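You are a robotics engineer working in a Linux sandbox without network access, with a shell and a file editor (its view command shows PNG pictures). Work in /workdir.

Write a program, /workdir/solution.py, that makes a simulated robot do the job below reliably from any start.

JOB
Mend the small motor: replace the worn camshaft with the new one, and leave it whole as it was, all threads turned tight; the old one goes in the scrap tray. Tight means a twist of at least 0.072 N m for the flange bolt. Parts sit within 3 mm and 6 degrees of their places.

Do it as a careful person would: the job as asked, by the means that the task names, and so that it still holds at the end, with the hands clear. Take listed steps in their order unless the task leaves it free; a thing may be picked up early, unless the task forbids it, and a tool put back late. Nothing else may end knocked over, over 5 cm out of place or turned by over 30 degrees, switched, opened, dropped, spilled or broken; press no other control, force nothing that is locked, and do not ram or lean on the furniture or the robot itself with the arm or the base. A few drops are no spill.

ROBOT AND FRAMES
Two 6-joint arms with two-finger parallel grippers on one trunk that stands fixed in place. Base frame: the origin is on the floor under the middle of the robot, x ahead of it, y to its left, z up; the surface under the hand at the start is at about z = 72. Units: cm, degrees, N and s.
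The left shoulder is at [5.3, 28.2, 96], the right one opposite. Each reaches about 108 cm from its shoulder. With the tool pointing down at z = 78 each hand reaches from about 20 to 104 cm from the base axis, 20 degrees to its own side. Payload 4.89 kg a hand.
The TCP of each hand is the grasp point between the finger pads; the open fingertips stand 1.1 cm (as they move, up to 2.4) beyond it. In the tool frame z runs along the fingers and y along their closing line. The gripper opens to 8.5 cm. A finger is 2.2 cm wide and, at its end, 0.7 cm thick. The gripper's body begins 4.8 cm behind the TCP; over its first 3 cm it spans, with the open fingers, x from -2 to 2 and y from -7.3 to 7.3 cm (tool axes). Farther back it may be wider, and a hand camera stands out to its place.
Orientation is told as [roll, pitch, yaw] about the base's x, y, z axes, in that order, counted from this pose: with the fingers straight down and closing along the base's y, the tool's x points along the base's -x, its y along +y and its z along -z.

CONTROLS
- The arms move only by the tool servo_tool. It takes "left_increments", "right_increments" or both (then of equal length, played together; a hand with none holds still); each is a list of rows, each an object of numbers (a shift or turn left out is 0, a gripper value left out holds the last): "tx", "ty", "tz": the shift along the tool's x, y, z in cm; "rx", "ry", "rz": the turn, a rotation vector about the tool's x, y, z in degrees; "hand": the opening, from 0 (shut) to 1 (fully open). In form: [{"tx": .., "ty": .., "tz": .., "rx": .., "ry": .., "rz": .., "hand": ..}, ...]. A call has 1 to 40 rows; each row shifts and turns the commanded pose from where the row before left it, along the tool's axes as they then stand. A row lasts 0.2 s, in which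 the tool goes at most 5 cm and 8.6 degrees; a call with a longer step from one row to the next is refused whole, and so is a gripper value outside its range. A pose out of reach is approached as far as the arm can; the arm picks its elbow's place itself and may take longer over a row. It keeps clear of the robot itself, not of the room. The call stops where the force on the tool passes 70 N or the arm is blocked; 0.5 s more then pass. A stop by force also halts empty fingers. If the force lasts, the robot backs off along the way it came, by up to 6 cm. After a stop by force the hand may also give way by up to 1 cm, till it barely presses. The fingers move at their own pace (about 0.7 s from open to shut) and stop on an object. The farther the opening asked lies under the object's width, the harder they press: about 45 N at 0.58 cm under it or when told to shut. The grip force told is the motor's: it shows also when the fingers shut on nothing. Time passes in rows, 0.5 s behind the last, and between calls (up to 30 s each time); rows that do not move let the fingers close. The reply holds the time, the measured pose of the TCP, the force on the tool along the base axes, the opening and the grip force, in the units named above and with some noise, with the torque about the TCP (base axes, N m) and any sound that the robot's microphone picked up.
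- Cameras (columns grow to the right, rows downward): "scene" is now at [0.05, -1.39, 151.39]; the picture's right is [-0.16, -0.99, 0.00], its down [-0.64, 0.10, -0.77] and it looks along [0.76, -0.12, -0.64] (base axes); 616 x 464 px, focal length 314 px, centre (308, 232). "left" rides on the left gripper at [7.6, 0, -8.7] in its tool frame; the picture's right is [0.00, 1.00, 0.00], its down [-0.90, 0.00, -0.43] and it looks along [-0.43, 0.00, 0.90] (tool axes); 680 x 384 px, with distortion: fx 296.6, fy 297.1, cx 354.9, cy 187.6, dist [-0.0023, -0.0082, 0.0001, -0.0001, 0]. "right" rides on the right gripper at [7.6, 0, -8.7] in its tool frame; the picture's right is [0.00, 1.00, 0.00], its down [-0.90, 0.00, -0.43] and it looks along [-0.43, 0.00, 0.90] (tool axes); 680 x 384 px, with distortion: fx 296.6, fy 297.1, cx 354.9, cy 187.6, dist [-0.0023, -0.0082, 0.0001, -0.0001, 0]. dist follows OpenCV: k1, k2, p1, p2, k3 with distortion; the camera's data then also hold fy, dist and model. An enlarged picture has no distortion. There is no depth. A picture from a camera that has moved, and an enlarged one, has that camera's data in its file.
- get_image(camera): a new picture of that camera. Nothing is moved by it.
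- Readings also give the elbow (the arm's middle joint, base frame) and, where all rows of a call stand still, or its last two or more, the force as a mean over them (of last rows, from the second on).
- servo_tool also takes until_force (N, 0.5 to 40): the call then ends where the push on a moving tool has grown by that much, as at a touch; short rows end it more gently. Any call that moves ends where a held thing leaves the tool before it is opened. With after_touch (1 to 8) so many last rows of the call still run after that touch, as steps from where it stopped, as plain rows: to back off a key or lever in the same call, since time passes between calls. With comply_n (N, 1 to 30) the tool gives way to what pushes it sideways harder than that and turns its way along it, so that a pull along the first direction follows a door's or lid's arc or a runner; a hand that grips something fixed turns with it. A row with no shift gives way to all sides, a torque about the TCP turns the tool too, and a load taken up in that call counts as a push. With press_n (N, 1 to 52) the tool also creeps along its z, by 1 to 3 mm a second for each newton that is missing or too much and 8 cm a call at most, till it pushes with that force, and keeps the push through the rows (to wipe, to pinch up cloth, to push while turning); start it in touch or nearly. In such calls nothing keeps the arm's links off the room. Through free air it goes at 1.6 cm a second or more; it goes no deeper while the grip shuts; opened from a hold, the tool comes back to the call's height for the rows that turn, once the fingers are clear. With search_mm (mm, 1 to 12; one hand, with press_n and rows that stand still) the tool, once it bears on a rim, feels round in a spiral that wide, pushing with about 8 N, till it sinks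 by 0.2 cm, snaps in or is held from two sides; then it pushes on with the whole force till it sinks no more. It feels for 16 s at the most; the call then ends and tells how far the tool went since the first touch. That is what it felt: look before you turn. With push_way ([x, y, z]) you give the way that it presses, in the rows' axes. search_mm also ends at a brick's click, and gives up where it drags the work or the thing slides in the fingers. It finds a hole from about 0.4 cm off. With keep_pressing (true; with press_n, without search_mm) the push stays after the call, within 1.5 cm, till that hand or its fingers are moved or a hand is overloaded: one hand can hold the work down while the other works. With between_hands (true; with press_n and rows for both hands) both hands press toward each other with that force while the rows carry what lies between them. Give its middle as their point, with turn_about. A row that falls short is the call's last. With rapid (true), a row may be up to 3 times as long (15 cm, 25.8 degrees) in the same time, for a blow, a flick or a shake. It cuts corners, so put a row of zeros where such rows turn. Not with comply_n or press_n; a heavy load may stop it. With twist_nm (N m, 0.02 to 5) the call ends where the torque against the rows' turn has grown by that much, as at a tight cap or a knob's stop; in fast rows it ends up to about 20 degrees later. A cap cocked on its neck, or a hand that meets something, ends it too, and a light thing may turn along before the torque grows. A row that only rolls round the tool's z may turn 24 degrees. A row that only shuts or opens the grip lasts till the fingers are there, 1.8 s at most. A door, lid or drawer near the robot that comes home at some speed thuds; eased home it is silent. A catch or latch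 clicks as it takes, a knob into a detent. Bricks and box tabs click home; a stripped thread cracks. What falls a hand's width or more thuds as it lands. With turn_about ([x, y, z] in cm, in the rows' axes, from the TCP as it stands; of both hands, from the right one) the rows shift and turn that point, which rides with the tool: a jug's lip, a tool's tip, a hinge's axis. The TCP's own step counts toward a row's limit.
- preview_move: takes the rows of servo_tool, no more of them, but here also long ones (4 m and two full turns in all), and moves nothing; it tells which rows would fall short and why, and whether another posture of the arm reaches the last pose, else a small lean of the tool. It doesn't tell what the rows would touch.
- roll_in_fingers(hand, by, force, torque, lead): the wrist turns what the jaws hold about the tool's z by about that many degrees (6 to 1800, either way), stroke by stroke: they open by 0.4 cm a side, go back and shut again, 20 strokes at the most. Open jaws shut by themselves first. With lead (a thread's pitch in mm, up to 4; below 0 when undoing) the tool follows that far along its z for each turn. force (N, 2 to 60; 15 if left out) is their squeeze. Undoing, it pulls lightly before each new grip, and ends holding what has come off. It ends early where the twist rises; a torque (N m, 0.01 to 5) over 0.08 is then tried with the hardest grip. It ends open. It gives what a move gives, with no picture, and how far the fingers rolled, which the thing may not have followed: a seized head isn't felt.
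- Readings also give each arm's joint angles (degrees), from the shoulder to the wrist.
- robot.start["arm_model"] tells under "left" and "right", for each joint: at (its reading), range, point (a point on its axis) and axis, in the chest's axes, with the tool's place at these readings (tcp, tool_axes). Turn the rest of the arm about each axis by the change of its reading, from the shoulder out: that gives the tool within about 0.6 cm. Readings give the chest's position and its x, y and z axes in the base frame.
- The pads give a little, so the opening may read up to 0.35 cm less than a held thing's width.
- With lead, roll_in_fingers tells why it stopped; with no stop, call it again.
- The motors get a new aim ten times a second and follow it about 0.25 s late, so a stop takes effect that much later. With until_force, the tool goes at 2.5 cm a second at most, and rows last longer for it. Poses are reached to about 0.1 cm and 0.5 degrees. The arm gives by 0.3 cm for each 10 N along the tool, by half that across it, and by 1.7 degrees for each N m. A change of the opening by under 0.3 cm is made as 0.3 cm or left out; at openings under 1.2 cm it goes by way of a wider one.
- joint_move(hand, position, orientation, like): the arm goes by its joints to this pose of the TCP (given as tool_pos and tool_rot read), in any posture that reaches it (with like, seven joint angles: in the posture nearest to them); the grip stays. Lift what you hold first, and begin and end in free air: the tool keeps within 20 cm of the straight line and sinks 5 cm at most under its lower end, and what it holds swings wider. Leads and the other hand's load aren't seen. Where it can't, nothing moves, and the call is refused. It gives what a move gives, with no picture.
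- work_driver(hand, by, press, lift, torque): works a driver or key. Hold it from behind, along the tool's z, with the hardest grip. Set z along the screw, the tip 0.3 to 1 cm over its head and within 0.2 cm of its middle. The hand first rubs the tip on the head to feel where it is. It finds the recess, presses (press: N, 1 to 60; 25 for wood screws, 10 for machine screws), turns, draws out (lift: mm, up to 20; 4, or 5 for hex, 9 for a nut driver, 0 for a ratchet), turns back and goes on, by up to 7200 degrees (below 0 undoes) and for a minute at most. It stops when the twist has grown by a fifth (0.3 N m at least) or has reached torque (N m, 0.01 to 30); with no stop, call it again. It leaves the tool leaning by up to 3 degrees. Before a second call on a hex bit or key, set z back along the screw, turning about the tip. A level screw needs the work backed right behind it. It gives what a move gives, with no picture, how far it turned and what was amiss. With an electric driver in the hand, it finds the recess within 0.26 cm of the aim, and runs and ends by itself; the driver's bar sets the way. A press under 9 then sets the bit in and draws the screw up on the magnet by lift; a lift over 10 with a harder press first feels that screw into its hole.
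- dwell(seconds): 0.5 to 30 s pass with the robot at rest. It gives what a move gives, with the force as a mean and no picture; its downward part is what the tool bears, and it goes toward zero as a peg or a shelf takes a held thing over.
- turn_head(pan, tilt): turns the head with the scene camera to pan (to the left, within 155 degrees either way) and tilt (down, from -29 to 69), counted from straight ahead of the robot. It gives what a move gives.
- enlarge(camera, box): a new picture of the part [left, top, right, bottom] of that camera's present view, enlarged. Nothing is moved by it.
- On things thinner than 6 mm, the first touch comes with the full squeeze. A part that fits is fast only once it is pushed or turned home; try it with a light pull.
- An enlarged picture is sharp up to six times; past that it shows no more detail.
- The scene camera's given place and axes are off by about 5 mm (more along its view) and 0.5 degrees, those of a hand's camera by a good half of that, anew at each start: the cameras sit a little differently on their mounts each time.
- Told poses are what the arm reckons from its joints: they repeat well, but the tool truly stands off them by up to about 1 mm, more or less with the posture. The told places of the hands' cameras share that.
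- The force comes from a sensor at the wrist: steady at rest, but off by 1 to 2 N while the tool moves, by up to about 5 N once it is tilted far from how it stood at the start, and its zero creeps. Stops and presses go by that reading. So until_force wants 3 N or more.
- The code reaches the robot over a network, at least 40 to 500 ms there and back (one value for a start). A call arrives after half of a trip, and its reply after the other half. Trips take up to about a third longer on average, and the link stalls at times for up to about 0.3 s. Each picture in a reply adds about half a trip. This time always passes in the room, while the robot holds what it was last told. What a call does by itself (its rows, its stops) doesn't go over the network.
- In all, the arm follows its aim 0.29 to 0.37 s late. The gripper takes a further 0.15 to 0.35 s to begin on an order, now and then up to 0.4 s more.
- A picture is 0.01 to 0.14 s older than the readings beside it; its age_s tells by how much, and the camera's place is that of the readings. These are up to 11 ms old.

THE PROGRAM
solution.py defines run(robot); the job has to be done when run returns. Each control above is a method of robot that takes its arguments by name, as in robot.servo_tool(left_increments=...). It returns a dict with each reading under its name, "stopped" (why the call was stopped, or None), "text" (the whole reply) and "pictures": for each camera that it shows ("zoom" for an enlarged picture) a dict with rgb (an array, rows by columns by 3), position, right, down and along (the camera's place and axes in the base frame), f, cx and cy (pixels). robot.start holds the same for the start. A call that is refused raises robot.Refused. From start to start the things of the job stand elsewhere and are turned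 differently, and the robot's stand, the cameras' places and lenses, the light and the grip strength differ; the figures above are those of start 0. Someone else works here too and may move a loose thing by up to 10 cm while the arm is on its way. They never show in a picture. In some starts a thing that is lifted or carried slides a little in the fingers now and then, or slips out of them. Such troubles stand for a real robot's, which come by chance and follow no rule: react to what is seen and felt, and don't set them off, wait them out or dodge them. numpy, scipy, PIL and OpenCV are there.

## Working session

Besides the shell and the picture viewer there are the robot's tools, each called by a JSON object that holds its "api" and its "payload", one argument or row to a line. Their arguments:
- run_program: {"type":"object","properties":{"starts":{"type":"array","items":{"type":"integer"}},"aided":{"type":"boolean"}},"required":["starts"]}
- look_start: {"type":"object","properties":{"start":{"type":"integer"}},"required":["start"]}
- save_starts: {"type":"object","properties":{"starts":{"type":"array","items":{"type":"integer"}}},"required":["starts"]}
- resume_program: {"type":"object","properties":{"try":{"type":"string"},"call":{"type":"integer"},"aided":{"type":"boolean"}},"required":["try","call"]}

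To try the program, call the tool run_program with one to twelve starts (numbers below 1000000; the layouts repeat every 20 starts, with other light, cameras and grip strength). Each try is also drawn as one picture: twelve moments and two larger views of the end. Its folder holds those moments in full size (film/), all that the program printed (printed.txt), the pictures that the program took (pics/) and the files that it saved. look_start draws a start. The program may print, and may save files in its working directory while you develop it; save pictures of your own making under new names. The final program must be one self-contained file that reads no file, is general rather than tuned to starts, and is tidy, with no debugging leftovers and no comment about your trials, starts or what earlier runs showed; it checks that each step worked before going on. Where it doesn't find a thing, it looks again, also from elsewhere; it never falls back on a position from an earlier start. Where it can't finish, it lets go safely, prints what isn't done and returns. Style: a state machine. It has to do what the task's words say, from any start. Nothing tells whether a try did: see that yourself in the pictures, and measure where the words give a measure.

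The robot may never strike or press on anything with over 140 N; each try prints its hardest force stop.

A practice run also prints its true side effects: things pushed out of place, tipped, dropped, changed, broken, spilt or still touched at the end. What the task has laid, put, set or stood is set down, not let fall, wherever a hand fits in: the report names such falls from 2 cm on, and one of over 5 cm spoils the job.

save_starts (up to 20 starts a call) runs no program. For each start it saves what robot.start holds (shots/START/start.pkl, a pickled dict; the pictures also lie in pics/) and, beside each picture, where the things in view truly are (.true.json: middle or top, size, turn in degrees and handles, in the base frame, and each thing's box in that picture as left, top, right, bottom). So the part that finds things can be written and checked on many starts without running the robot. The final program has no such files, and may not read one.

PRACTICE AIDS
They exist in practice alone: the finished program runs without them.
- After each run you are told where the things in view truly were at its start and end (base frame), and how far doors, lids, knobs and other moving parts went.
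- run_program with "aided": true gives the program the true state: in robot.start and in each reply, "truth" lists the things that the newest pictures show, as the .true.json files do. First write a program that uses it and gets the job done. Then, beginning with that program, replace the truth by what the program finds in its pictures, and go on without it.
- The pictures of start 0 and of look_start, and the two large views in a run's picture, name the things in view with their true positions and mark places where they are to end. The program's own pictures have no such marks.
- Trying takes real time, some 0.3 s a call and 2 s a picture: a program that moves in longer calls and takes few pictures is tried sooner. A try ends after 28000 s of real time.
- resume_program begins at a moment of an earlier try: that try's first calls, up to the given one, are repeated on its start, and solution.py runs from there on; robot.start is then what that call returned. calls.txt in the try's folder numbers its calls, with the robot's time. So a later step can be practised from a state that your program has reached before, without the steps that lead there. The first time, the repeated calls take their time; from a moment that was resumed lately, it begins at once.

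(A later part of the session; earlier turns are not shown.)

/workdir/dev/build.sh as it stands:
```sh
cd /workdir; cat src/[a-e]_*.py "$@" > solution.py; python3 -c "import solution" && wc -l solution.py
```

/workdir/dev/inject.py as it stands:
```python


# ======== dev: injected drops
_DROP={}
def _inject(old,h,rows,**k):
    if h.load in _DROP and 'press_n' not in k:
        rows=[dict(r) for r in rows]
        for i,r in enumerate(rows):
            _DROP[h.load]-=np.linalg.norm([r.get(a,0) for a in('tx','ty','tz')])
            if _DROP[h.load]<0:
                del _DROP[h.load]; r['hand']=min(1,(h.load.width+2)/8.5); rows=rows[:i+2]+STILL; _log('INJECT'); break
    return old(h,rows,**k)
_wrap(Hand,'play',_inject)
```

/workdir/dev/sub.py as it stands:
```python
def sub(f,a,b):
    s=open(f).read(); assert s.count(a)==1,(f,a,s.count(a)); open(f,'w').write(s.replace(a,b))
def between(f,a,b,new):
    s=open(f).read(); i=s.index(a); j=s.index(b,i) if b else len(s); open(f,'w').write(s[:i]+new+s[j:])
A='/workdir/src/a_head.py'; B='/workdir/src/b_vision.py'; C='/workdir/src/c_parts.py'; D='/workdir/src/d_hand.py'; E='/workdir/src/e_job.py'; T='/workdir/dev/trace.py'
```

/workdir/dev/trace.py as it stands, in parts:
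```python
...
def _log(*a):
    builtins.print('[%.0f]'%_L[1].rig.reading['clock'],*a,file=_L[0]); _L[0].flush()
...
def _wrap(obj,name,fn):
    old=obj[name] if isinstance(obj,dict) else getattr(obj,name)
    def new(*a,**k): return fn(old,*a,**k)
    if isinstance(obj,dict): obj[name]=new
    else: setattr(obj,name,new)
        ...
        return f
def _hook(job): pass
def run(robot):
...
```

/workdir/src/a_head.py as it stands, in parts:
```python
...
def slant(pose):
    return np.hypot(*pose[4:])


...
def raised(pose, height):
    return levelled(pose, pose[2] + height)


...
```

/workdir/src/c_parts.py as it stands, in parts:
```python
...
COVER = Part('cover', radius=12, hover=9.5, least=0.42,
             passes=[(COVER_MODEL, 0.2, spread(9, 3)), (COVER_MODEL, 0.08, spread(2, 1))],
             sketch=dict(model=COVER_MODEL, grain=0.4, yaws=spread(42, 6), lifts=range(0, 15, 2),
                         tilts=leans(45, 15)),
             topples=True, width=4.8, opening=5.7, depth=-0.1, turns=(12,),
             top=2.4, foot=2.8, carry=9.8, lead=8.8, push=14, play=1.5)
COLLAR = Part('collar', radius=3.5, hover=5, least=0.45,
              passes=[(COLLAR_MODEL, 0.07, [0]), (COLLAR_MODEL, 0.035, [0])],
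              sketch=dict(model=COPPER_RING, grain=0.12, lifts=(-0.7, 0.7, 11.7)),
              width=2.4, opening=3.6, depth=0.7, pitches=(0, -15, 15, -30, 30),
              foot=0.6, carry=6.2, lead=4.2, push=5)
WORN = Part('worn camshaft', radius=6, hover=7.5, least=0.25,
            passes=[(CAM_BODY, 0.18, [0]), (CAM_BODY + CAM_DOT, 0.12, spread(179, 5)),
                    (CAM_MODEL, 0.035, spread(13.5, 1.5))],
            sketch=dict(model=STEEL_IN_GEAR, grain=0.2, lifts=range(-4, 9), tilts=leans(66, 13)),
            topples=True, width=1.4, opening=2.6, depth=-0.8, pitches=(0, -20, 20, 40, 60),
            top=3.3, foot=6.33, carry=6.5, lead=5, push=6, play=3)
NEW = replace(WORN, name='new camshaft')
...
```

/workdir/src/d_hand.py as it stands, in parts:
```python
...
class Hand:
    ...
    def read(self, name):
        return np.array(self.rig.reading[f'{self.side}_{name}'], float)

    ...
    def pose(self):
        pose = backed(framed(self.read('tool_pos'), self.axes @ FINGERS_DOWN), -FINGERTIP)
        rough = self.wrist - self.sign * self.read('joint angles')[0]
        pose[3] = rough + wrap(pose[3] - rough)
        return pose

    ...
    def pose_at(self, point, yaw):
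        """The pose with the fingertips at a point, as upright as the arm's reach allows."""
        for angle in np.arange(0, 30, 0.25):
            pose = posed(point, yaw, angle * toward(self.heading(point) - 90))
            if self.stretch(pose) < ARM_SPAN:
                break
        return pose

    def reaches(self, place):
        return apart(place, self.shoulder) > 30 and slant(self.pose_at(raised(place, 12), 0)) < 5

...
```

```bash
cd /workdir && sh dev/build.sh && python3 tmp/t6.py
```

```text
1221 solution.py
(0, 0) cover [0. 0. 0.] pose [ 0.   0.   0.1 12.   0.   0. ] grasp [ 0.   0.   0.1 12.   0.   0. ] room -0.9 stretch 73.8 True True
(0, 0) cover [  1.7  22.5 -11.3] pose [  1.7  22.5 -11.2  12.    0.    0. ] grasp [ 0.   0.   0.1 12.   0.   0. ] room 6.3 stretch 66.4 True True
(0, 0) collar [-1.2 -4.8 -2.3] pose [-1.2 -4.8 -3.  75.9  0.   0. ] grasp [ 0.   0.  -0.7  0.   0.   0. ] room 1.5 stretch 75.4 True True
(0, 0) worn c [-1.2 -4.8 -3.2] pose [-1.2 -4.8 -2.4 75.9  0.   0. ] grasp [0.  0.  0.8 0.  0.  0. ] room 1.5 stretch 75.5 True True
(0, 0) new ca [ -4.8 -23.5  -7.4] pose [ -4.8 -23.5  -6.6   0.    0.    0. ] grasp [0.  0.  0.8 0.  0.  0. ] room 4.5 stretch 63.5 True True
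(0, 0) collar [-21.  -8. -15.] pose [-21.   -8.  -15.7  30.    0.    0. ] grasp [ 0.   0.  -0.7  0.   0.   0. ] room 7.6 stretch 55.4 True True
(0, 0) collar [-10.6  -3.  -15. ] pose [-10.3  -3.  -15.4   0.    0.  -15. ] grasp [  0.3   0.   -0.4   0.    0.  -15. ] room 0.9 stretch 61.7 False True
(0, 0) collar [-11.5  -3.  -15. ] pose [-11.2  -3.  -15.4   0.    0.  -15. ] grasp [  0.3   0.   -0.4   0.    0.  -15. ] room 1.8 stretch 61.0 False True
(0, 0) collar [-12.7  -3.  -15. ] pose [-12.5  -2.9 -15.4  30.    7.5 -13. ] grasp [  0.2   0.1  -0.4  30.    7.5 -13. ] room 1.1 stretch 58.8 False True
(0, 0) collar [-14.  -3. -15.] pose [-14.   -3.  -15.7   0.    0.    0. ] grasp [ 0.   0.  -0.7  0.   0.   0. ] room 1.7 stretch 64.1 True True
(0, 0) collar [-16.  -3. -15.] pose [-16.   -3.  -15.7   0.    0.    0. ] grasp [ 0.   0.  -0.7  0.   0.   0. ] room 3.7 stretch 62.5 True True
(0, 0) collar [ -5.  -14.  -13.5] pose [ -4.9 -13.8 -13.9  60.   13.   -7.5] grasp [ 0.1  0.2 -0.4 60.  13.  -7.5] room 1.0 stretch 60.7 False True
(0, 0) worn c [ 11.  -29.   -7.4] pose [ 11.  -29.   -6.6   0.    0.    0. ] grasp [0.  0.  0.8 0.  0.  0. ] room 4.5 stretch 77.2 True True
(0, 0) worn c [ 16.  -29.   -7.4] pose [ 16.  -29.   -6.6   0.    0.    0. ] grasp [0.  0.  0.8 0.  0.  0. ] room 4.3 stretch 82.1 True False
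(0, 0) worn c [ -3.  -17.  -10.8] pose [ -3.5 -18.9 -10.7  75.4   6.2  25.7] grasp [ -0.8  -0.5   1.8  30.  -30.   52. ] room 0.3 stretch 76.8 False True
(0, 0) new ca [ -3.  -17.  -10.8] pose [ -3.  -18.7 -10.7  90.   23.    0. ] grasp [ -0.4  -0.6   1.5  60.  -34.6  20. ] room 2.3 stretch 62.8 False True
(0, 0) worn c [ -4.  -13.3 -10.8] pose [ -5.5 -14.  -10.7  26.4   1.8 -24.2] grasp [-0.7  0.   1.5  0.  -0.  40. ] room 1.1 stretch 56.2 False True
(0, 0) worn c [ -0.3 -22.   -9.8] pose [ -1.1 -22.8  -9.4  33.1  29.8 -15.7] grasp [-0.4  0.   1.2  0.   0.  20. ] room -1.1 stretch 56.5 False True
(0, 0) new ca [-1.3 -5.7 -4.1] pose [-0.9 -4.9 -3.2 89.2 -4.1 21.3] grasp [  0.3   0.2   1.2  30.   10.  -17.3] room 1.3 stretch 85.8 False True
(0, 0) new ca [-17.  -20.  -12.2] pose [-15.8 -20.  -12.    2.4   1.1  43. ] grasp [  0.2  -0.3   1.2 -60.  -17.3 -10. ] room 1.9 stretch 73.2 False True
(-10, 5) cover [0. 0. 0.] pose [ 0.   0.   0.1 12.   0.   0. ] grasp [ 0.   0.   0.1 12.   0.   0. ] room -0.9 stretch 62.9 True True
(-10, 5) cover [  1.7  22.5 -11.3] pose [  1.7  22.5 -11.2  12.    0.    0. ] grasp [ 0.   0.   0.1 12.   0.   0. ] room 6.3 stretch 55.6 True True
(-10, 5) collar [-1.2 -4.8 -2.3] pose [-1.2 -4.8 -3.  75.9  0.   0. ] grasp [ 0.   0.  -0.7  0.   0.   0. ] room 1.5 stretch 69.9 True True
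(-10, 5) worn c [-1.2 -4.8 -3.2] pose [-1.2 -4.8 -2.4 75.9  0.   0. ] grasp [0.  0.  0.8 0.  0.  0. ] room 1.5 stretch 70.1 True True
(-10, 5) new ca [ -4.8 -23.5  -7.4] pose [ -4.8 -23.5  -6.6   0.    0.    0. ] grasp [0.  0.  0.8 0.  0.  0. ] room 4.5 stretch 56.3 True True
(-10, 5) collar [-21.  -8. -15.] pose [-21.   -8.  -15.7  30.    0.    0. ] grasp [ 0.   0.  -0.7  0.   0.   0. ] room 7.6 stretch 51.1 True True
(-10, -5) cover [0. 0. 0.] pose [ 0.   0.   0.1 12.   0.   0. ] grasp [ 0.   0.   0.1 12.   0.   0. ] room -0.9 stretch 67.6 True True
(-10, -5) cover [  1.7  22.5 -11.3] pose [  1.7  22.5 -11.2  12.    0.    0. ] grasp [ 0.   0.   0.1 12.   0.   0. ] room 6.3 stretch 57.7 True True
(-10, -5) collar [-1.2 -4.8 -2.3] pose [-1.2 -4.8 -3.  75.9  0.   0. ] grasp [ 0.   0.  -0.7  0.   0.   0. ] room 1.5 stretch 64.4 True True
(-10, -5) worn c [-1.2 -4.8 -3.2] pose [-1.2 -4.8 -2.4 75.9  0.   0. ] grasp [0.  0.  0.8 0.  0.  0. ] room 1.5 stretch 64.5 True True
(-10, -5) new ca [ -4.8 -23.5  -7.4] pose [ -4.8 -23.5  -6.6   0.    0.    0. ] grasp [0.  0.  0.8 0.  0.  0. ] room 4.5 stretch 52.5 True True
(-10, -5) collar [-21.  -8. -15.] pose [-21.   -8.  -15.7  30.    0.    0. ] grasp [ 0.  -0.  -0.7  0.   0.   0. ] room 7.6 stretch 44.1 True True
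```

```bash
cd /workdir && grep -h "DROPPED" runs/013*/log.txt | cut -c1-110 | sort -k3,3 -k5,5n; python3 - <<'E'
exec(open('/workdir/dev/sub.py').read())
sub(D,"slant(self.pose_at(raised(place, 12), 0)) < 5","slant(self.pose_at(raised(place, 12), 0)) < 12")
between('dev/inject.py',"def _hook(job):",None,"")
E
cat > dev/hook_all.py <<'E'
def _hook(job):
    rnd=np.random.default_rng(int(job.left.pose[0]*1000)); U=rnd.uniform
    plan={'scrap_worn':(WORN,U(12,34)),'fit_new':(NEW,U(12,32)),'fit_cover':(COVER,rnd.choice([U(22,28),U(35,42)]))}
    if U()<.5: plan['remove_collar']=(COLLAR,U(14,24))
    else: plan['fit_collar']=(COLLAR,U(24,36))
    if U()<.35: plan['remove_cover']=(COVER,U(4,9))
    def arm(n):
        def f(old,s):
            _DROP.clear()
            if n in plan: p,d=plan.pop(n); _DROP[p]=d; _log('ARM',n,round(d,1))
            return old(s)
        return f
    for n in list(plan): _wrap(Repair,n,arm(n))
ATTEMPTS=4
E
sh dev/build.sh dev/trace.py dev/inject.py dev/hook_all.py
```

```text
[3155] DROPPED cover d 22 hand [1.9 18.7 10] ('side', '[2.1 18.5 -11.5]', -89.0, 0) ('flan', '[-5.6 26 -11.7]'
[747] DROPPED cover d 24 hand [1.1 17.4 9.9] ('side', '[-0.6 17.5 -7.8]', -97.0, 25) ('flan', '[-7.3 25.1 -11.
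[783] DROPPED cover d 27 hand [1.4 13.9 9.9] ('side', '[1.6 15.8 -6]', -92.0, 41) ('flan', '[-5.8 20.9 -12.2]'
[904] DROPPED cover d 27 hand [0.9 14 9.9] ('side', '[1.6 15.8 -6]', -93.0, 41) ('flan', '[-5.7 21 -12.2]', 10
[744] DROPPED cover d 30 hand [0.3 10.4 9.9] ('side', '[-1.9 32.9 -12.4]', 100.0, 169) ('flan', '[3.1 28.1 -13
[3246] DROPPED cover d 31 hand [0.9 8.9 9.9]
[809] DROPPED cover d 33 hand [1 8.6 10] ('side', '[-1.1 31.1 -12.3]', 103.0, 172) ('flan', '[-6.9 21.9 -11.6]
[796] DROPPED cover d 34 hand [0.4 7.1 10] ('side', '[-4.2 30 -12.3]', 123.0, 171) ('flan', '[-6.7 13.1 -13.4]
[800] DROPPED cover d 35 hand [-0 5.2 10] ('side', '[2.3 26.9 -12.3]', 95.0, 172) ('flan', '[-4.8 18.6 -11.6]'
[749] DROPPED cover d 39 hand [0.2 1.5 10] ('side', '[-2 29.4 -12.3]', 117.0, 172) ('flan', '[-5.4 19.1 -11.6]
[769] DROPPED cover d 39 hand [-0.1 1.4 10] ('side', '[0.3 6.7 0.7]', -95.0, 38) ('flan', '[-6.7 12.6 -5.3]', 
[777] DROPPED cover d 41 hand [2.6 23.7 -8.3] ('side', '[2.5 22.8 -11.5]', -93.0, 0) ('flan', '[-4.6 30.8 -11.
[3082] DROPPED new cam d 27 hand [-1.8 -8 7.4] ('new ', '[-2.5 -16.3 -11.5]', 38.0, 63)
[3181] DROPPED new cam d 11 hand [-4.8 -23.5 6.3]
[677] DROPPED new cam d 27 hand [-1.9 -8 7.3] ('new ', '[3.8 -17.4 -10.7]', 60.0, 128)
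[681] DROPPED new cam d 29 hand [-1.4 -6.3 7.5] ('new ', '[-1.8 -6.3 -5.4]', 63.0, 32)
[683] DROPPED new cam d 11 hand [-5.2 -23.3 6.3] ('new ', '[-4.1 -22.8 -8.4]', -13.0, 14)
[700] DROPPED new cam d 32 hand [-1.1 -4.8 7.3] ('new ', '[-1.2 -4.8 -4.7]', 78.0, 1)
[711] DROPPED new cam d 8 hand [-5.2 -23.5 2.7] ('new ', '[-4.8 -23.5 -8.8]', -1.0, 0)
[715] DROPPED new cam d 19 hand [-3.5 -16.6 7.3] ('new ', '[-3.9 -18 -9.3]', 20.0, 0)
[724] DROPPED new cam d 8 hand [-4.7 -23.5 2.5] ('new ', '[-4.8 -23.5 -8.9]', 11.0, 0)
[729] DROPPED new cam d 10 hand [-4.8 -23.5 6.3] ('new ', '[-4.9 -23.5 -8.8]', 10.0, 0)
[734] DROPPED new cam d 19 hand [-3.1 -14.8 7.4] ('new ', '[-3.2 -15.8 -9.3]', 37.0, 0)
[825] DROPPED new cam d 34 hand [-1.2 -4.8 4.9] ('new ', '[-1.1 -4.8 -4.7]', 82.0, 0)
[3109] DROPPED worn d 7 hand [-1.2 -4.8 6.3] ('worn', '[-1.2 -4.8 -4.7]', 77.0, 0)
[660] DROPPED worn d 7 hand [-1.2 -4.8 6.3] ('worn', '[-1.2 -4.8 -4.7]', 78.0, 1)
[655] DROPPED worn d 8 hand [-1.2 -4.7 7.1] ('worn', '[-1.2 -4.8 -4.8]', 84.0, 0)
[661] DROPPED worn d 10 hand [-0.3 -8.3 7.3] ('worn', '[0 -6.2 -5.4]', 83.0, 32)
[607] DROPPED worn d 16 hand [1 -13.6 7.3] ('worn', '[-2.9 -17 -11.5]', 88.0, 63)
[633] DROPPED worn d 16 hand [1 -13.6 7.3] ('worn', '[1.6 -16.6 -11.5]', 3.0, 63)
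[728] DROPPED worn d 21 hand [2.1 -17.1 7.4] ('worn', '[-2.8 -12.8 -11.5]', 102.0, 63)
[619] DROPPED worn d 23 hand [3 -20.6 7.3] ('worn', '[0.9 -22.4 -10.9]', 6.0, 53)
[642] DROPPED worn d 23 hand [2.8 -20.6 7.2] ('worn', '[0.7 -21.1 -10.7]', 28.0, 52)
[2988] DROPPED worn d 34 hand [5 -29.5 7.3] ('worn', '[4.9 -29.7 -8.9]', 1.0, 0)
[627] DROPPED worn d 34 hand [4.9 -29 7.2] ('worn', '[4.8 -29.2 -8.9]', 1.0, 0)
[614] DROPPED worn d 35 hand [6 -29.6 6.5] ('worn', '[5.7 -29.4 -8.9]', -6.0, 0)
1308 solution.pyTraceback (most recent call last):
  File "<stdin>", line 3, in <module>
  File "<string>", line 4, in between
ValueError: substring not found
```

{"api": "run_program", "payload": {
  "starts": [40,41,42,43,44,45,46,47,52,53,55,59],
  "aided": true
}}

```text
start 40: the program ran to its end; ended at 1070 s after 537 calls; force stops 0; side effects: none; picture: runs/015_start40/film.png
truly, at the start (base frame, cm): new camshaft middle [75.5, -17.5, 78.7], turned 10.0 degrees; side cover middle [80.4, 5.0, 87.4], turned -90.0 degrees; flange bolt middle [72.8, 12.6, 86.1], turned -90.0 degrees; flange bolt middle [76.5, -4.1, 86.1], turned -90.0 degrees; flange bolt middle [88.0, 1.8, 86.1], turned -90.0 degrees; flange bolt middle [86.1, 14.1, 86.1], turned -90.0 degrees; scrap tray top [91.5, -23.2, 73.9], turned -90.0 degrees; wire brush middle [84.0, -40.0, 74.0], turned -6.0 degrees; small motor middle [81.5, 2.4, 82.7], turned -90.0 degrees; scrap tray middle [91.5, -23.2, 75.1], turned -90.0 degrees; scrubbing brush middle [93.7, -53.0, 76.2], turned 5.0 degrees
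truly, at the end (base frame, cm): new camshaft middle [75.5, -17.5, 78.7], turned 10.0 degrees; thrust collar middle [58.2, -2.6, 72.3], turned -137.0 degrees; side cover middle [80.9, 26.8, 76.1], turned -89.0 degrees; flange bolt middle [73.1, 34.4, 75.9], turned -29.0 degrees; flange bolt middle [77.1, 17.7, 75.9], turned -7.0 degrees; worn camshaft middle [80.3, -0.4, 82.2], turned 95.0 degrees; scrap tray top [91.5, -23.2, 73.9], turned -90.0 degrees
Trying to take off the cover: the cover slipped out of the fingers.
Trying to take off the cover: the cover does not come up.
Trying to lay the worn camshaft in the scrap tray: the worn camshaft slipped out of the fingers.
Trying to lay the worn camshaft in the scrap tray: something is in the way of the right hand.
Trying to lay the worn camshaft in the scrap tray: the fingers have missed the worn camshaft.
Trying to lay the worn camshaft in the scrap tray: the fingers have missed the worn camshaft.
Not done: lay the worn camshaft in the scrap tray; fit the new camshaft; put the thrust collar back; put the cover back; tighten the bolts.

start 41: the program ran to its end; ended at 2088 s after 819 calls; force stops 0; side effects: cc cam worn was dropped, not set down; picture: runs/015_start41/film.png
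truly, at the start (base frame, cm): new camshaft middle [65.5, -12.5, 78.7], turned 10.0 degrees; side cover middle [70.4, 10.0, 87.4], turned -90.0 degrees; flange bolt middle [62.8, 17.6, 86.1], turned -90.0 degrees; flange bolt middle [66.5, 0.9, 86.1], turned -90.0 degrees; flange bolt middle [78.0, 6.8, 86.1], turned -90.0 degrees; flange bolt middle [76.1, 19.1, 86.1], turned -90.0 degrees; scrap tray top [81.5, -18.2, 73.9], turned -90.0 degrees; small motor middle [71.5, 7.4, 82.7], turned -90.0 degrees
truly, at the end (base frame, cm): new camshaft middle [65.5, -12.5, 78.7], turned 12.0 degrees; thrust collar middle [49.4, 4.3, 72.3], turned -108.0 degrees; side cover middle [72.3, 33.7, 76.1], turned -90.0 degrees; flange bolt middle [64.6, 41.4, 75.9], turned -139.0 degrees; flange bolt middle [68.4, 24.7, 75.9], turned -39.0 degrees; worn camshaft middle [71.2, -10.3, 76.1], turned 99.0 degrees; scrap tray top [81.7, -18.3, 73.9], turned -90.0 degrees; wire brush middle [74.0, -35.0, 74.0], turned -6.0 degrees; scrubbing brush middle [83.7, -48.0, 76.2], turned 5.0 degrees; small motor middle [71.5, 7.4, 82.7], turned -90.0 degrees; rubber mallet middle [58.0, -66.0, 74.9], turned -2.0 degrees
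Trying to take off the thrust collar: the collar slipped out of the fingers.
Trying to lay the worn camshaft in the scrap tray: the worn camshaft slipped out of the fingers.
Trying to lay the worn camshaft in the scrap tray: the fingers have missed the worn camshaft.
Trying to lay the worn camshaft in the scrap tray: the worn camshaft is not to be found.
Trying to lay the worn camshaft in the scrap tray: the fingers have missed the worn camshaft.
Not done: lay the worn camshaft in the scrap tray; fit the new camshaft; put the thrust collar back; put the cover back; tighten the bolts.

start 42: the program ran to its end; ended at 2345 s after 854 calls; force stops 0; side effects: cc cam worn was dropped, not set down; picture: runs/015_start42/film.png
truly, at the start (base frame, cm): new camshaft middle [70.5, -17.5, 78.7], turned 10.0 degrees; side cover middle [75.4, 5.0, 87.4], turned -90.0 degrees; flange bolt middle [67.8, 12.6, 86.1], turned -90.0 degrees; flange bolt middle [71.5, -4.1, 86.1], turned -90.0 degrees; flange bolt middle [83.0, 1.8, 86.1], turned -90.0 degrees; flange bolt middle [81.1, 14.1, 86.1], turned -90.0 degrees; scrap tray top [86.5, -23.2, 73.9], turned -90.0 degrees; wire brush middle [79.0, -40.0, 74.0], turned -6.0 degrees; scrap tray middle [86.5, -23.2, 75.1], turned -90.0 degrees; small motor middle [76.5, 2.4, 82.7], turned -90.0 degrees; scrubbing brush middle [88.7, -53.0, 76.2], turned 5.0 degrees
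truly, at the end (base frame, cm): 
truly, parts that move: degreaser bottle trigger turns from 0 (shut) to 20 (open) degrees: -0 at the start, -0 to -0 on the way, -0 at the end
Trying to take off the cover: the cover slipped out of the fingers.
Trying to take off the cover: the cover does not come up.
Trying to take off the thrust collar: the collar slipped out of the fingers.
Trying to lay the worn camshaft in the scrap tray: the worn camshaft slipped out of the fingers.
Trying to lay the worn camshaft in the scrap tray: something is in the way of the right hand.
Trying to lay the worn camshaft in the scrap tray: the worn camshaft is not to be found.
Trying to lay the worn camshaft in the scrap tray: the worn camshaft is not to be found.
Not done: lay the worn camshaft in the scrap tray; fit the new camshaft; put the thrust collar back; put the cover back; tighten the bolts.

start 43: the program ran to its end; ended at 952 s after 492 calls; force stops 0; side effects: none; picture: runs/015_start43/film.png
truly, at the start (base frame, cm): new camshaft middle [70.5, -17.5, 78.7], turned 10.0 degrees; side cover middle [75.4, 5.0, 87.4], turned -90.0 degrees; flange bolt middle [67.8, 12.6, 86.1], turned -90.0 degrees; flange bolt middle [71.5, -4.1, 86.1], turned -90.0 degrees; flange bolt middle [83.0, 1.8, 86.1], turned -90.0 degrees; flange bolt middle [81.1, 14.1, 86.1], turned -90.0 degrees; scrap tray top [86.5, -23.2, 73.9], turned -90.0 degrees; scrap tray middle [86.5, -23.2, 75.1], turned -90.0 degrees; wire brush middle [79.0, -40.0, 74.0], turned -6.0 degrees; small motor middle [76.5, 2.4, 82.7], turned -90.0 degrees; engine board middle [81.5, 3.0, 74.4], turned -90.0 degrees
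truly, at the end (base frame, cm): new camshaft middle [70.5, -17.5, 78.7], turned 10.0 degrees; thrust collar middle [64.8, -17.7, 72.3], turned 128.0 degrees; side cover middle [77.0, 28.4, 76.1], turned -90.0 degrees; flange bolt middle [69.4, 36.0, 75.9], turned 177.0 degrees; flange bolt middle [73.2, 19.3, 75.9], turned -75.0 degrees; worn camshaft middle [74.1, 1.2, 82.9], turned 76.0 degrees; scrap tray top [86.5, -23.2, 73.9], turned -90.0 degrees; wire brush middle [79.0, -40.0, 74.0], turned -6.0 degrees
Trying to take off the thrust collar: the collar slipped out of the fingers.
Trying to take off the thrust collar: the fingers have missed the collar.
Trying to take off the thrust collar: the fingers have missed the collar.
Trying to take off the thrust collar: the fingers have missed the collar.
Not done: take off the thrust collar; lay the worn camshaft in the scrap tray; fit the new camshaft; put the thrust collar back; put the cover back; tighten the bolts.

start 44: the program ran to its end; ended at 2299 s after 940 calls; force stops 0; side effects: none; picture: runs/015_start44/film.png
truly, at the start (base frame, cm): new camshaft middle [70.5, -17.5, 78.7], turned 10.0 degrees; side cover middle [75.4, 5.0, 87.4], turned -90.0 degrees; flange bolt middle [67.8, 12.6, 86.1], turned -90.0 degrees; flange bolt middle [71.5, -4.1, 86.1], turned -90.0 degrees; flange bolt middle [83.0, 1.8, 86.1], turned -90.0 degrees; flange bolt middle [81.1, 14.1, 86.1], turned -90.0 degrees; scrap tray top [86.5, -23.2, 73.9], turned -90.0 degrees; small motor middle [76.5, 2.4, 82.7], turned -90.0 degrees
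truly, at the end (base frame, cm): side cover middle [75.4, 5.0, 87.4], turned -90.0 degrees; flange bolt middle [67.8, 12.7, 86.1], turned 95.0 degrees; flange bolt middle [70.7, -2.3, 88.2], turned 35.0 degrees; flange bolt middle [82.9, 1.8, 86.1], turned 30.0 degrees; flange bolt middle [81.0, 14.1, 86.9], turned 74.0 degrees; worn camshaft middle [87.0, -23.1, 76.5], turned -111.0 degrees; scrap tray top [86.5, -23.2, 73.9], turned -90.0 degrees; wire brush middle [79.0, -40.0, 74.0], turned -6.0 degrees
Trying to take off the thrust collar: the collar slipped out of the fingers.
Trying to take off the thrust collar: the fingers have missed the collar.
Trying to take off the thrust collar: the fingers have missed the collar.
Trying to lay the worn camshaft in the scrap tray: the worn camshaft slipped out of the fingers.
Trying to fit the new camshaft: the new camshaft slipped out of the fingers.
Trying to fit the new camshaft: the new camshaft is no longer where it was.
Trying to fit the new camshaft: the new camshaft slipped out of the fingers.
Trying to put the cover back: the cover slipped out of the fingers.
Trying to tighten the bolts: the bolt is not to be seen where it should be.
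Trying to tighten the bolts: the bolt is not to be seen where it should be.
Trying to tighten the bolts: the bolt is not to be seen where it should be.
Trying to tighten the bolts: the bolt is not to be seen where it should be.
Not done: tighten the bolts.

start 45: the program ran to its end; ended at 3183 s after 1013 calls; force stops 0; side effects: none; picture: runs/015_start45/film.png
truly, at the start (base frame, cm): new camshaft middle [70.5, -17.5, 78.7], turned 10.0 degrees; side cover middle [75.4, 5.0, 87.4], turned -90.0 degrees; flange bolt middle [67.8, 12.6, 86.1], turned -90.0 degrees; flange bolt middle [71.5, -4.1, 86.1], turned -90.0 degrees; flange bolt middle [83.0, 1.8, 86.1], turned -90.0 degrees; flange bolt middle [81.1, 14.1, 86.1], turned -90.0 degrees; scrap tray top [86.5, -23.2, 73.9], turned -90.0 degrees; small motor middle [76.5, 2.4, 82.7], turned -90.0 degrees; wire brush middle [79.0, -40.0, 74.0], turned -6.0 degrees; scrap tray middle [86.5, -23.2, 75.1], turned -90.0 degrees; engine board middle [81.5, 3.0, 74.4], turned -90.0 degrees; scrubbing brush middle [88.7, -53.0, 76.2], turned 5.0 degrees
truly, at the end (base frame, cm): new camshaft middle [76.9, -13.7, 76.9], turned -5.0 degrees; thrust collar middle [53.9, -2.5, 72.3], turned -135.0 degrees; side cover middle [76.7, 27.0, 76.1], turned -90.0 degrees; flange bolt middle [69.1, 34.6, 75.9], turned 166.0 degrees; flange bolt middle [72.8, 17.9, 75.9], turned 2.0 degrees; worn camshaft middle [86.5, -23.8, 76.5], turned 75.0 degrees; scrap tray top [86.4, -23.5, 73.9], turned -89.0 degrees; wire brush middle [79.0, -40.0, 74.0], turned -6.0 degrees
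Trying to lay the worn camshaft in the scrap tray: the worn camshaft slipped out of the fingers.
Trying to fit the new camshaft: the new camshaft slipped out of the fingers.
Trying to fit the new camshaft: the new camshaft is not to be found.
Trying to fit the new camshaft: the new camshaft is not to be found.
Trying to fit the new camshaft: the new camshaft is no longer where it was.
Not done: fit the new camshaft; put the thrust collar back; put the cover back; tighten the bolts.

start 46: the program ran to its end; ended at 1346 s after 647 calls; force stops 0; side effects: none; picture: runs/015_start46/film.png
truly, at the start (base frame, cm): new camshaft middle [70.5, -17.5, 78.7], turned 10.0 degrees; side cover middle [75.4, 5.0, 87.4], turned -90.0 degrees; flange bolt middle [67.8, 12.6, 86.1], turned -90.0 degrees; flange bolt middle [71.5, -4.1, 86.1], turned -90.0 degrees; flange bolt middle [81.1, 14.1, 86.1], turned -90.0 degrees; scrap tray top [86.5, -23.2, 73.9], turned -90.0 degrees; small motor middle [76.5, 2.4, 82.7], turned -90.0 degrees
truly, at the end (base frame, cm): new camshaft middle [72.6, -8.0, 76.1], turned 2.0 degrees; thrust collar middle [54.6, -1.5, 72.3], turned -102.0 degrees; side cover middle [77.4, 28.0, 76.1], turned -90.0 degrees; flange bolt middle [69.8, 35.6, 75.9], turned -100.0 degrees; flange bolt middle [73.5, 18.9, 75.9], turned -70.0 degrees; worn camshaft middle [86.3, -23.4, 76.5], turned -80.0 degrees; scrap tray top [86.5, -23.2, 73.9], turned -90.0 degrees; wire brush middle [79.0, -40.0, 74.0], turned -6.0 degrees
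Trying to take off the thrust collar: the collar slipped out of the fingers.
Trying to lay the worn camshaft in the scrap tray: the worn camshaft slipped out of the fingers.
Trying to fit the new camshaft: the new camshaft slipped out of the fingers.
Trying to fit the new camshaft: the new camshaft is no longer where it was.
Trying to fit the new camshaft: the new camshaft is no longer where it was.
Trying to fit the new camshaft: the new camshaft is no longer where it was.
Not done: fit the new camshaft; put the thrust collar back; put the cover back; tighten the bolts.

start 47: the program ran to its end; ended at 1143 s after 473 calls; force stops 0; side effects: none; picture: runs/015_start47/film.png
truly, at the start (base frame, cm): new camshaft middle [70.5, -17.5, 78.7], turned 10.0 degrees; side cover middle [75.4, 5.0, 87.4], turned -90.0 degrees; flange bolt middle [67.8, 12.7, 86.1], turned -90.0 degrees; flange bolt middle [71.5, -4.1, 86.1], turned -90.0 degrees; flange bolt middle [83.0, 1.8, 86.1], turned -90.0 degrees; flange bolt middle [81.1, 14.1, 86.1], turned -90.0 degrees; scrap tray top [86.5, -23.2, 73.9], turned -90.0 degrees; wire brush middle [79.0, -40.0, 74.0], turned -6.0 degrees; small motor middle [76.5, 2.4, 82.7], turned -90.0 degrees
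truly, at the end (base frame, cm): new camshaft middle [70.5, -17.5, 78.7], turned 10.0 degrees; thrust collar middle [54.7, -1.9, 72.3], turned -137.0 degrees; side cover middle [77.4, 27.6, 76.1], turned -89.0 degrees; flange bolt middle [69.7, 35.2, 75.9], turned -71.0 degrees; flange bolt middle [73.6, 18.5, 75.9], turned -170.0 degrees; worn camshaft middle [60.2, -24.0, 74.6], turned -98.0 degrees; scrap tray top [86.5, -23.2, 73.9], turned -90.0 degrees; wire brush middle [79.0, -40.0, 74.0], turned -6.0 degrees
Trying to lay the worn camshaft in the scrap tray: the worn camshaft slipped out of the fingers.
Trying to lay the worn camshaft in the scrap tray: something is in the way of the right hand.
Trying to lay the worn camshaft in the scrap tray: the worn camshaft is no longer where it was.
Trying to lay the worn camshaft in the scrap tray: the worn camshaft is no longer where it was.
Not done: lay the worn camshaft in the scrap tray; fit the new camshaft; put the thrust collar back; put the cover back; tighten the bolts.

start 52: the program ran to its end; ended at 2767 s after 950 calls; force stops 0; side effects: none; picture: runs/015_start52/film.png
truly, at the start (base frame, cm): new camshaft middle [70.5, -17.5, 78.7], turned 10.0 degrees; side cover middle [75.4, 5.0, 87.4], turned -90.0 degrees; flange bolt middle [67.8, 12.7, 86.1], turned -90.0 degrees; flange bolt middle [71.5, -4.1, 86.1], turned -90.0 degrees; flange bolt middle [81.1, 14.1, 86.1], turned -90.0 degrees; scrap tray top [86.5, -23.2, 73.9], turned -90.0 degrees; small motor middle [76.5, 2.4, 82.7], turned -90.0 degrees; engine board middle [81.5, 3.0, 74.4], turned -90.0 degrees
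truly, at the end (base frame, cm): new camshaft middle [75.8, -14.9, 76.9], turned 21.0 degrees; thrust collar middle [53.5, -1.9, 72.3], turned -136.0 degrees; side cover middle [76.5, 27.2, 76.1], turned -90.0 degrees; flange bolt middle [68.9, 34.8, 75.9], turned -174.0 degrees; flange bolt middle [72.8, 18.1, 75.9], turned 60.0 degrees; worn camshaft middle [86.4, -23.2, 76.5], turned -87.0 degrees; scrap tray top [86.5, -23.3, 73.9], turned -90.0 degrees; wire brush middle [79.0, -40.0, 74.0], turned -6.0 degrees
Trying to lay the worn camshaft in the scrap tray: the worn camshaft slipped out of the fingers.
Trying to fit the new camshaft: the new camshaft slipped out of the fingers.
Trying to fit the new camshaft: the new camshaft is not to be found.
Trying to fit the new camshaft: the new camshaft is not to be found.
Trying to fit the new camshaft: the new camshaft is not to be found.
Not done: fit the new camshaft; put the thrust collar back; put the cover back; tighten the bolts.

start 53: the program ran to its end; ended at 836 s after 356 calls; force stops 0; side effects: none; picture: runs/015_start53/film.png
truly, at the start (base frame, cm): new camshaft middle [65.5, -12.5, 78.7], turned 10.0 degrees; side cover middle [70.4, 10.0, 87.4], turned -90.0 degrees; flange bolt middle [62.8, 17.6, 86.1], turned -90.0 degrees; flange bolt middle [66.5, 0.9, 86.1], turned -90.0 degrees; flange bolt middle [78.0, 6.8, 86.1], turned -90.0 degrees; flange bolt middle [76.1, 19.1, 86.1], turned -90.0 degrees; scrap tray top [81.5, -18.2, 73.9], turned -90.0 degrees; small motor middle [71.5, 7.4, 82.7], turned -90.0 degrees; wire brush middle [74.0, -35.0, 74.0], turned -6.0 degrees; engine board middle [76.5, 8.0, 74.4], turned -90.0 degrees; scrap tray middle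 [81.5, -18.2, 75.1], turned -90.0 degrees; scrubbing brush middle [83.7, -48.0, 76.2], turned 5.0 degrees
truly, at the end (base frame, cm): new camshaft middle [65.5, -12.5, 78.7], turned 10.0 degrees; thrust collar middle [59.5, 5.0, 72.3], turned -133.0 degrees; side cover middle [72.5, 32.0, 76.1], turned -90.0 degrees; flange bolt middle [64.9, 39.6, 75.9], turned -88.0 degrees; flange bolt middle [68.6, 22.9, 75.9], turned -26.0 degrees; worn camshaft middle [69.1, 6.2, 82.9], turned 76.0 degrees; scrap tray top [81.5, -18.2, 73.9], turned -90.0 degrees; wire brush middle [74.0, -35.0, 74.0], turned -6.0 degrees; scrubbing brush middle [83.7, -48.0, 76.2], turned 5.0 degrees; small motor middle [71.5, 7.4, 82.7], turned -90.0 degrees; rubber mallet middle [58.0, -66.0, 74.9], turned -2.0 degrees
Trying to take off the thrust collar: the collar slipped out of the fingers.
Trying to take off the thrust collar: something is in the way of the right hand.
Trying to take off the thrust collar: something is in the way of the right hand.
Trying to take off the thrust collar: something is in the way of the right hand.
Not done: take off the thrust collar; lay the worn camshaft in the scrap tray; fit the new camshaft; put the thrust collar back; put the cover back; tighten the bolts.

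start 55: the program ran to its end; ended at 1901 s after 863 calls; force stops 0; side effects: none; picture: runs/015_start55/film.png
truly, at the start (base frame, cm): new camshaft middle [70.5, -22.5, 78.7], turned 10.0 degrees; side cover middle [75.4, 0.0, 87.4], turned -90.0 degrees; flange bolt middle [67.8, 7.7, 86.1], turned -90.0 degrees; flange bolt middle [71.5, -9.1, 86.1], turned -90.0 degrees; flange bolt middle [83.0, -3.2, 86.1], turned -90.0 degrees; flange bolt middle [81.1, 9.1, 86.1], turned -90.0 degrees; scrap tray top [86.5, -28.2, 73.9], turned -90.0 degrees; small motor middle [76.5, -2.6, 82.7], turned -90.0 degrees; wire brush middle [79.0, -45.0, 74.0], turned -6.0 degrees; scrap tray middle [86.5, -28.2, 75.1], turned -90.0 degrees
truly, at the end (base frame, cm): new camshaft middle [70.5, -22.5, 78.7], turned 10.0 degrees; side cover middle [77.6, 22.7, 76.1], turned -90.0 degrees; flange bolt middle [70.1, 30.4, 75.9], turned -125.0 degrees; flange bolt middle [73.8, 13.6, 75.9], turned -85.0 degrees; flange bolt middle [85.2, 19.5, 75.9], turned -17.0 degrees; worn camshaft middle [74.1, -3.8, 82.9], turned 76.0 degrees; scrap tray top [86.5, -28.2, 73.9], turned -90.0 degrees; wire brush middle [79.0, -45.0, 74.0], turned -6.0 degrees
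Trying to take off the cover: the cover slipped out of the fingers.
Trying to take off the cover: the cover does not come up.
Trying to take off the thrust collar: the collar slipped out of the fingers.
Trying to take off the thrust collar: the collar is not to be found.
Trying to take off the thrust collar: the collar is not to be found.
Trying to take off the thrust collar: the collar is not to be found.
Not done: take off the thrust collar; lay the worn camshaft in the scrap tray; fit the new camshaft; put the thrust collar back; put the cover back; tighten the bolts.

start 59: the program ran to its end; ended at 2313 s after 945 calls; force stops 0; side effects: none; picture: runs/015_start59/film.png
truly, at the start (base frame, cm): new camshaft middle [65.5, -22.5, 78.7], turned 10.0 degrees; side cover middle [70.4, 0.0, 87.4], turned -90.0 degrees; flange bolt middle [62.8, 7.6, 86.1], turned -90.0 degrees; flange bolt middle [66.5, -9.1, 86.1], turned -90.0 degrees; flange bolt middle [76.1, 9.1, 86.1], turned -90.0 degrees; scrap tray top [81.5, -28.2, 73.9], turned -90.0 degrees; small motor middle [71.5, -2.6, 82.7], turned -90.0 degrees; scrap tray middle [81.5, -28.2, 75.1], turned -90.0 degrees; wire brush middle [74.0, -45.0, 74.0], turned -6.0 degrees
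truly, at the end (base frame, cm): side cover middle [70.4, 0.0, 87.4], turned -90.0 degrees; flange bolt middle [62.8, 7.7, 86.1], turned -174.0 degrees; flange bolt middle [66.5, -9.1, 86.1], turned -30.0 degrees; flange bolt middle [78.0, -3.2, 86.1], turned 37.0 degrees; flange bolt middle [76.1, 9.0, 86.1], turned 95.0 degrees; worn camshaft middle [81.8, -28.9, 76.5], turned -115.0 degrees; scrap tray top [81.5, -28.3, 73.9], turned -90.0 degrees; wire brush middle [74.0, -45.0, 74.0], turned -6.0 degrees; scrap tray middle [81.5, -28.3, 75.1], turned -90.0 degrees
Trying to lay the worn camshaft in the scrap tray: the worn camshaft slipped out of the fingers.
Trying to fit the new camshaft: the new camshaft slipped out of the fingers.
Trying to fit the new camshaft: the new camshaft does not come up.
Trying to fit the new camshaft: the new camshaft does not come up.
Trying to put the thrust collar back: the collar slipped out of the fingers.
Trying to put the cover back: the cover slipped out of the fingers.
The motor is mended.
```

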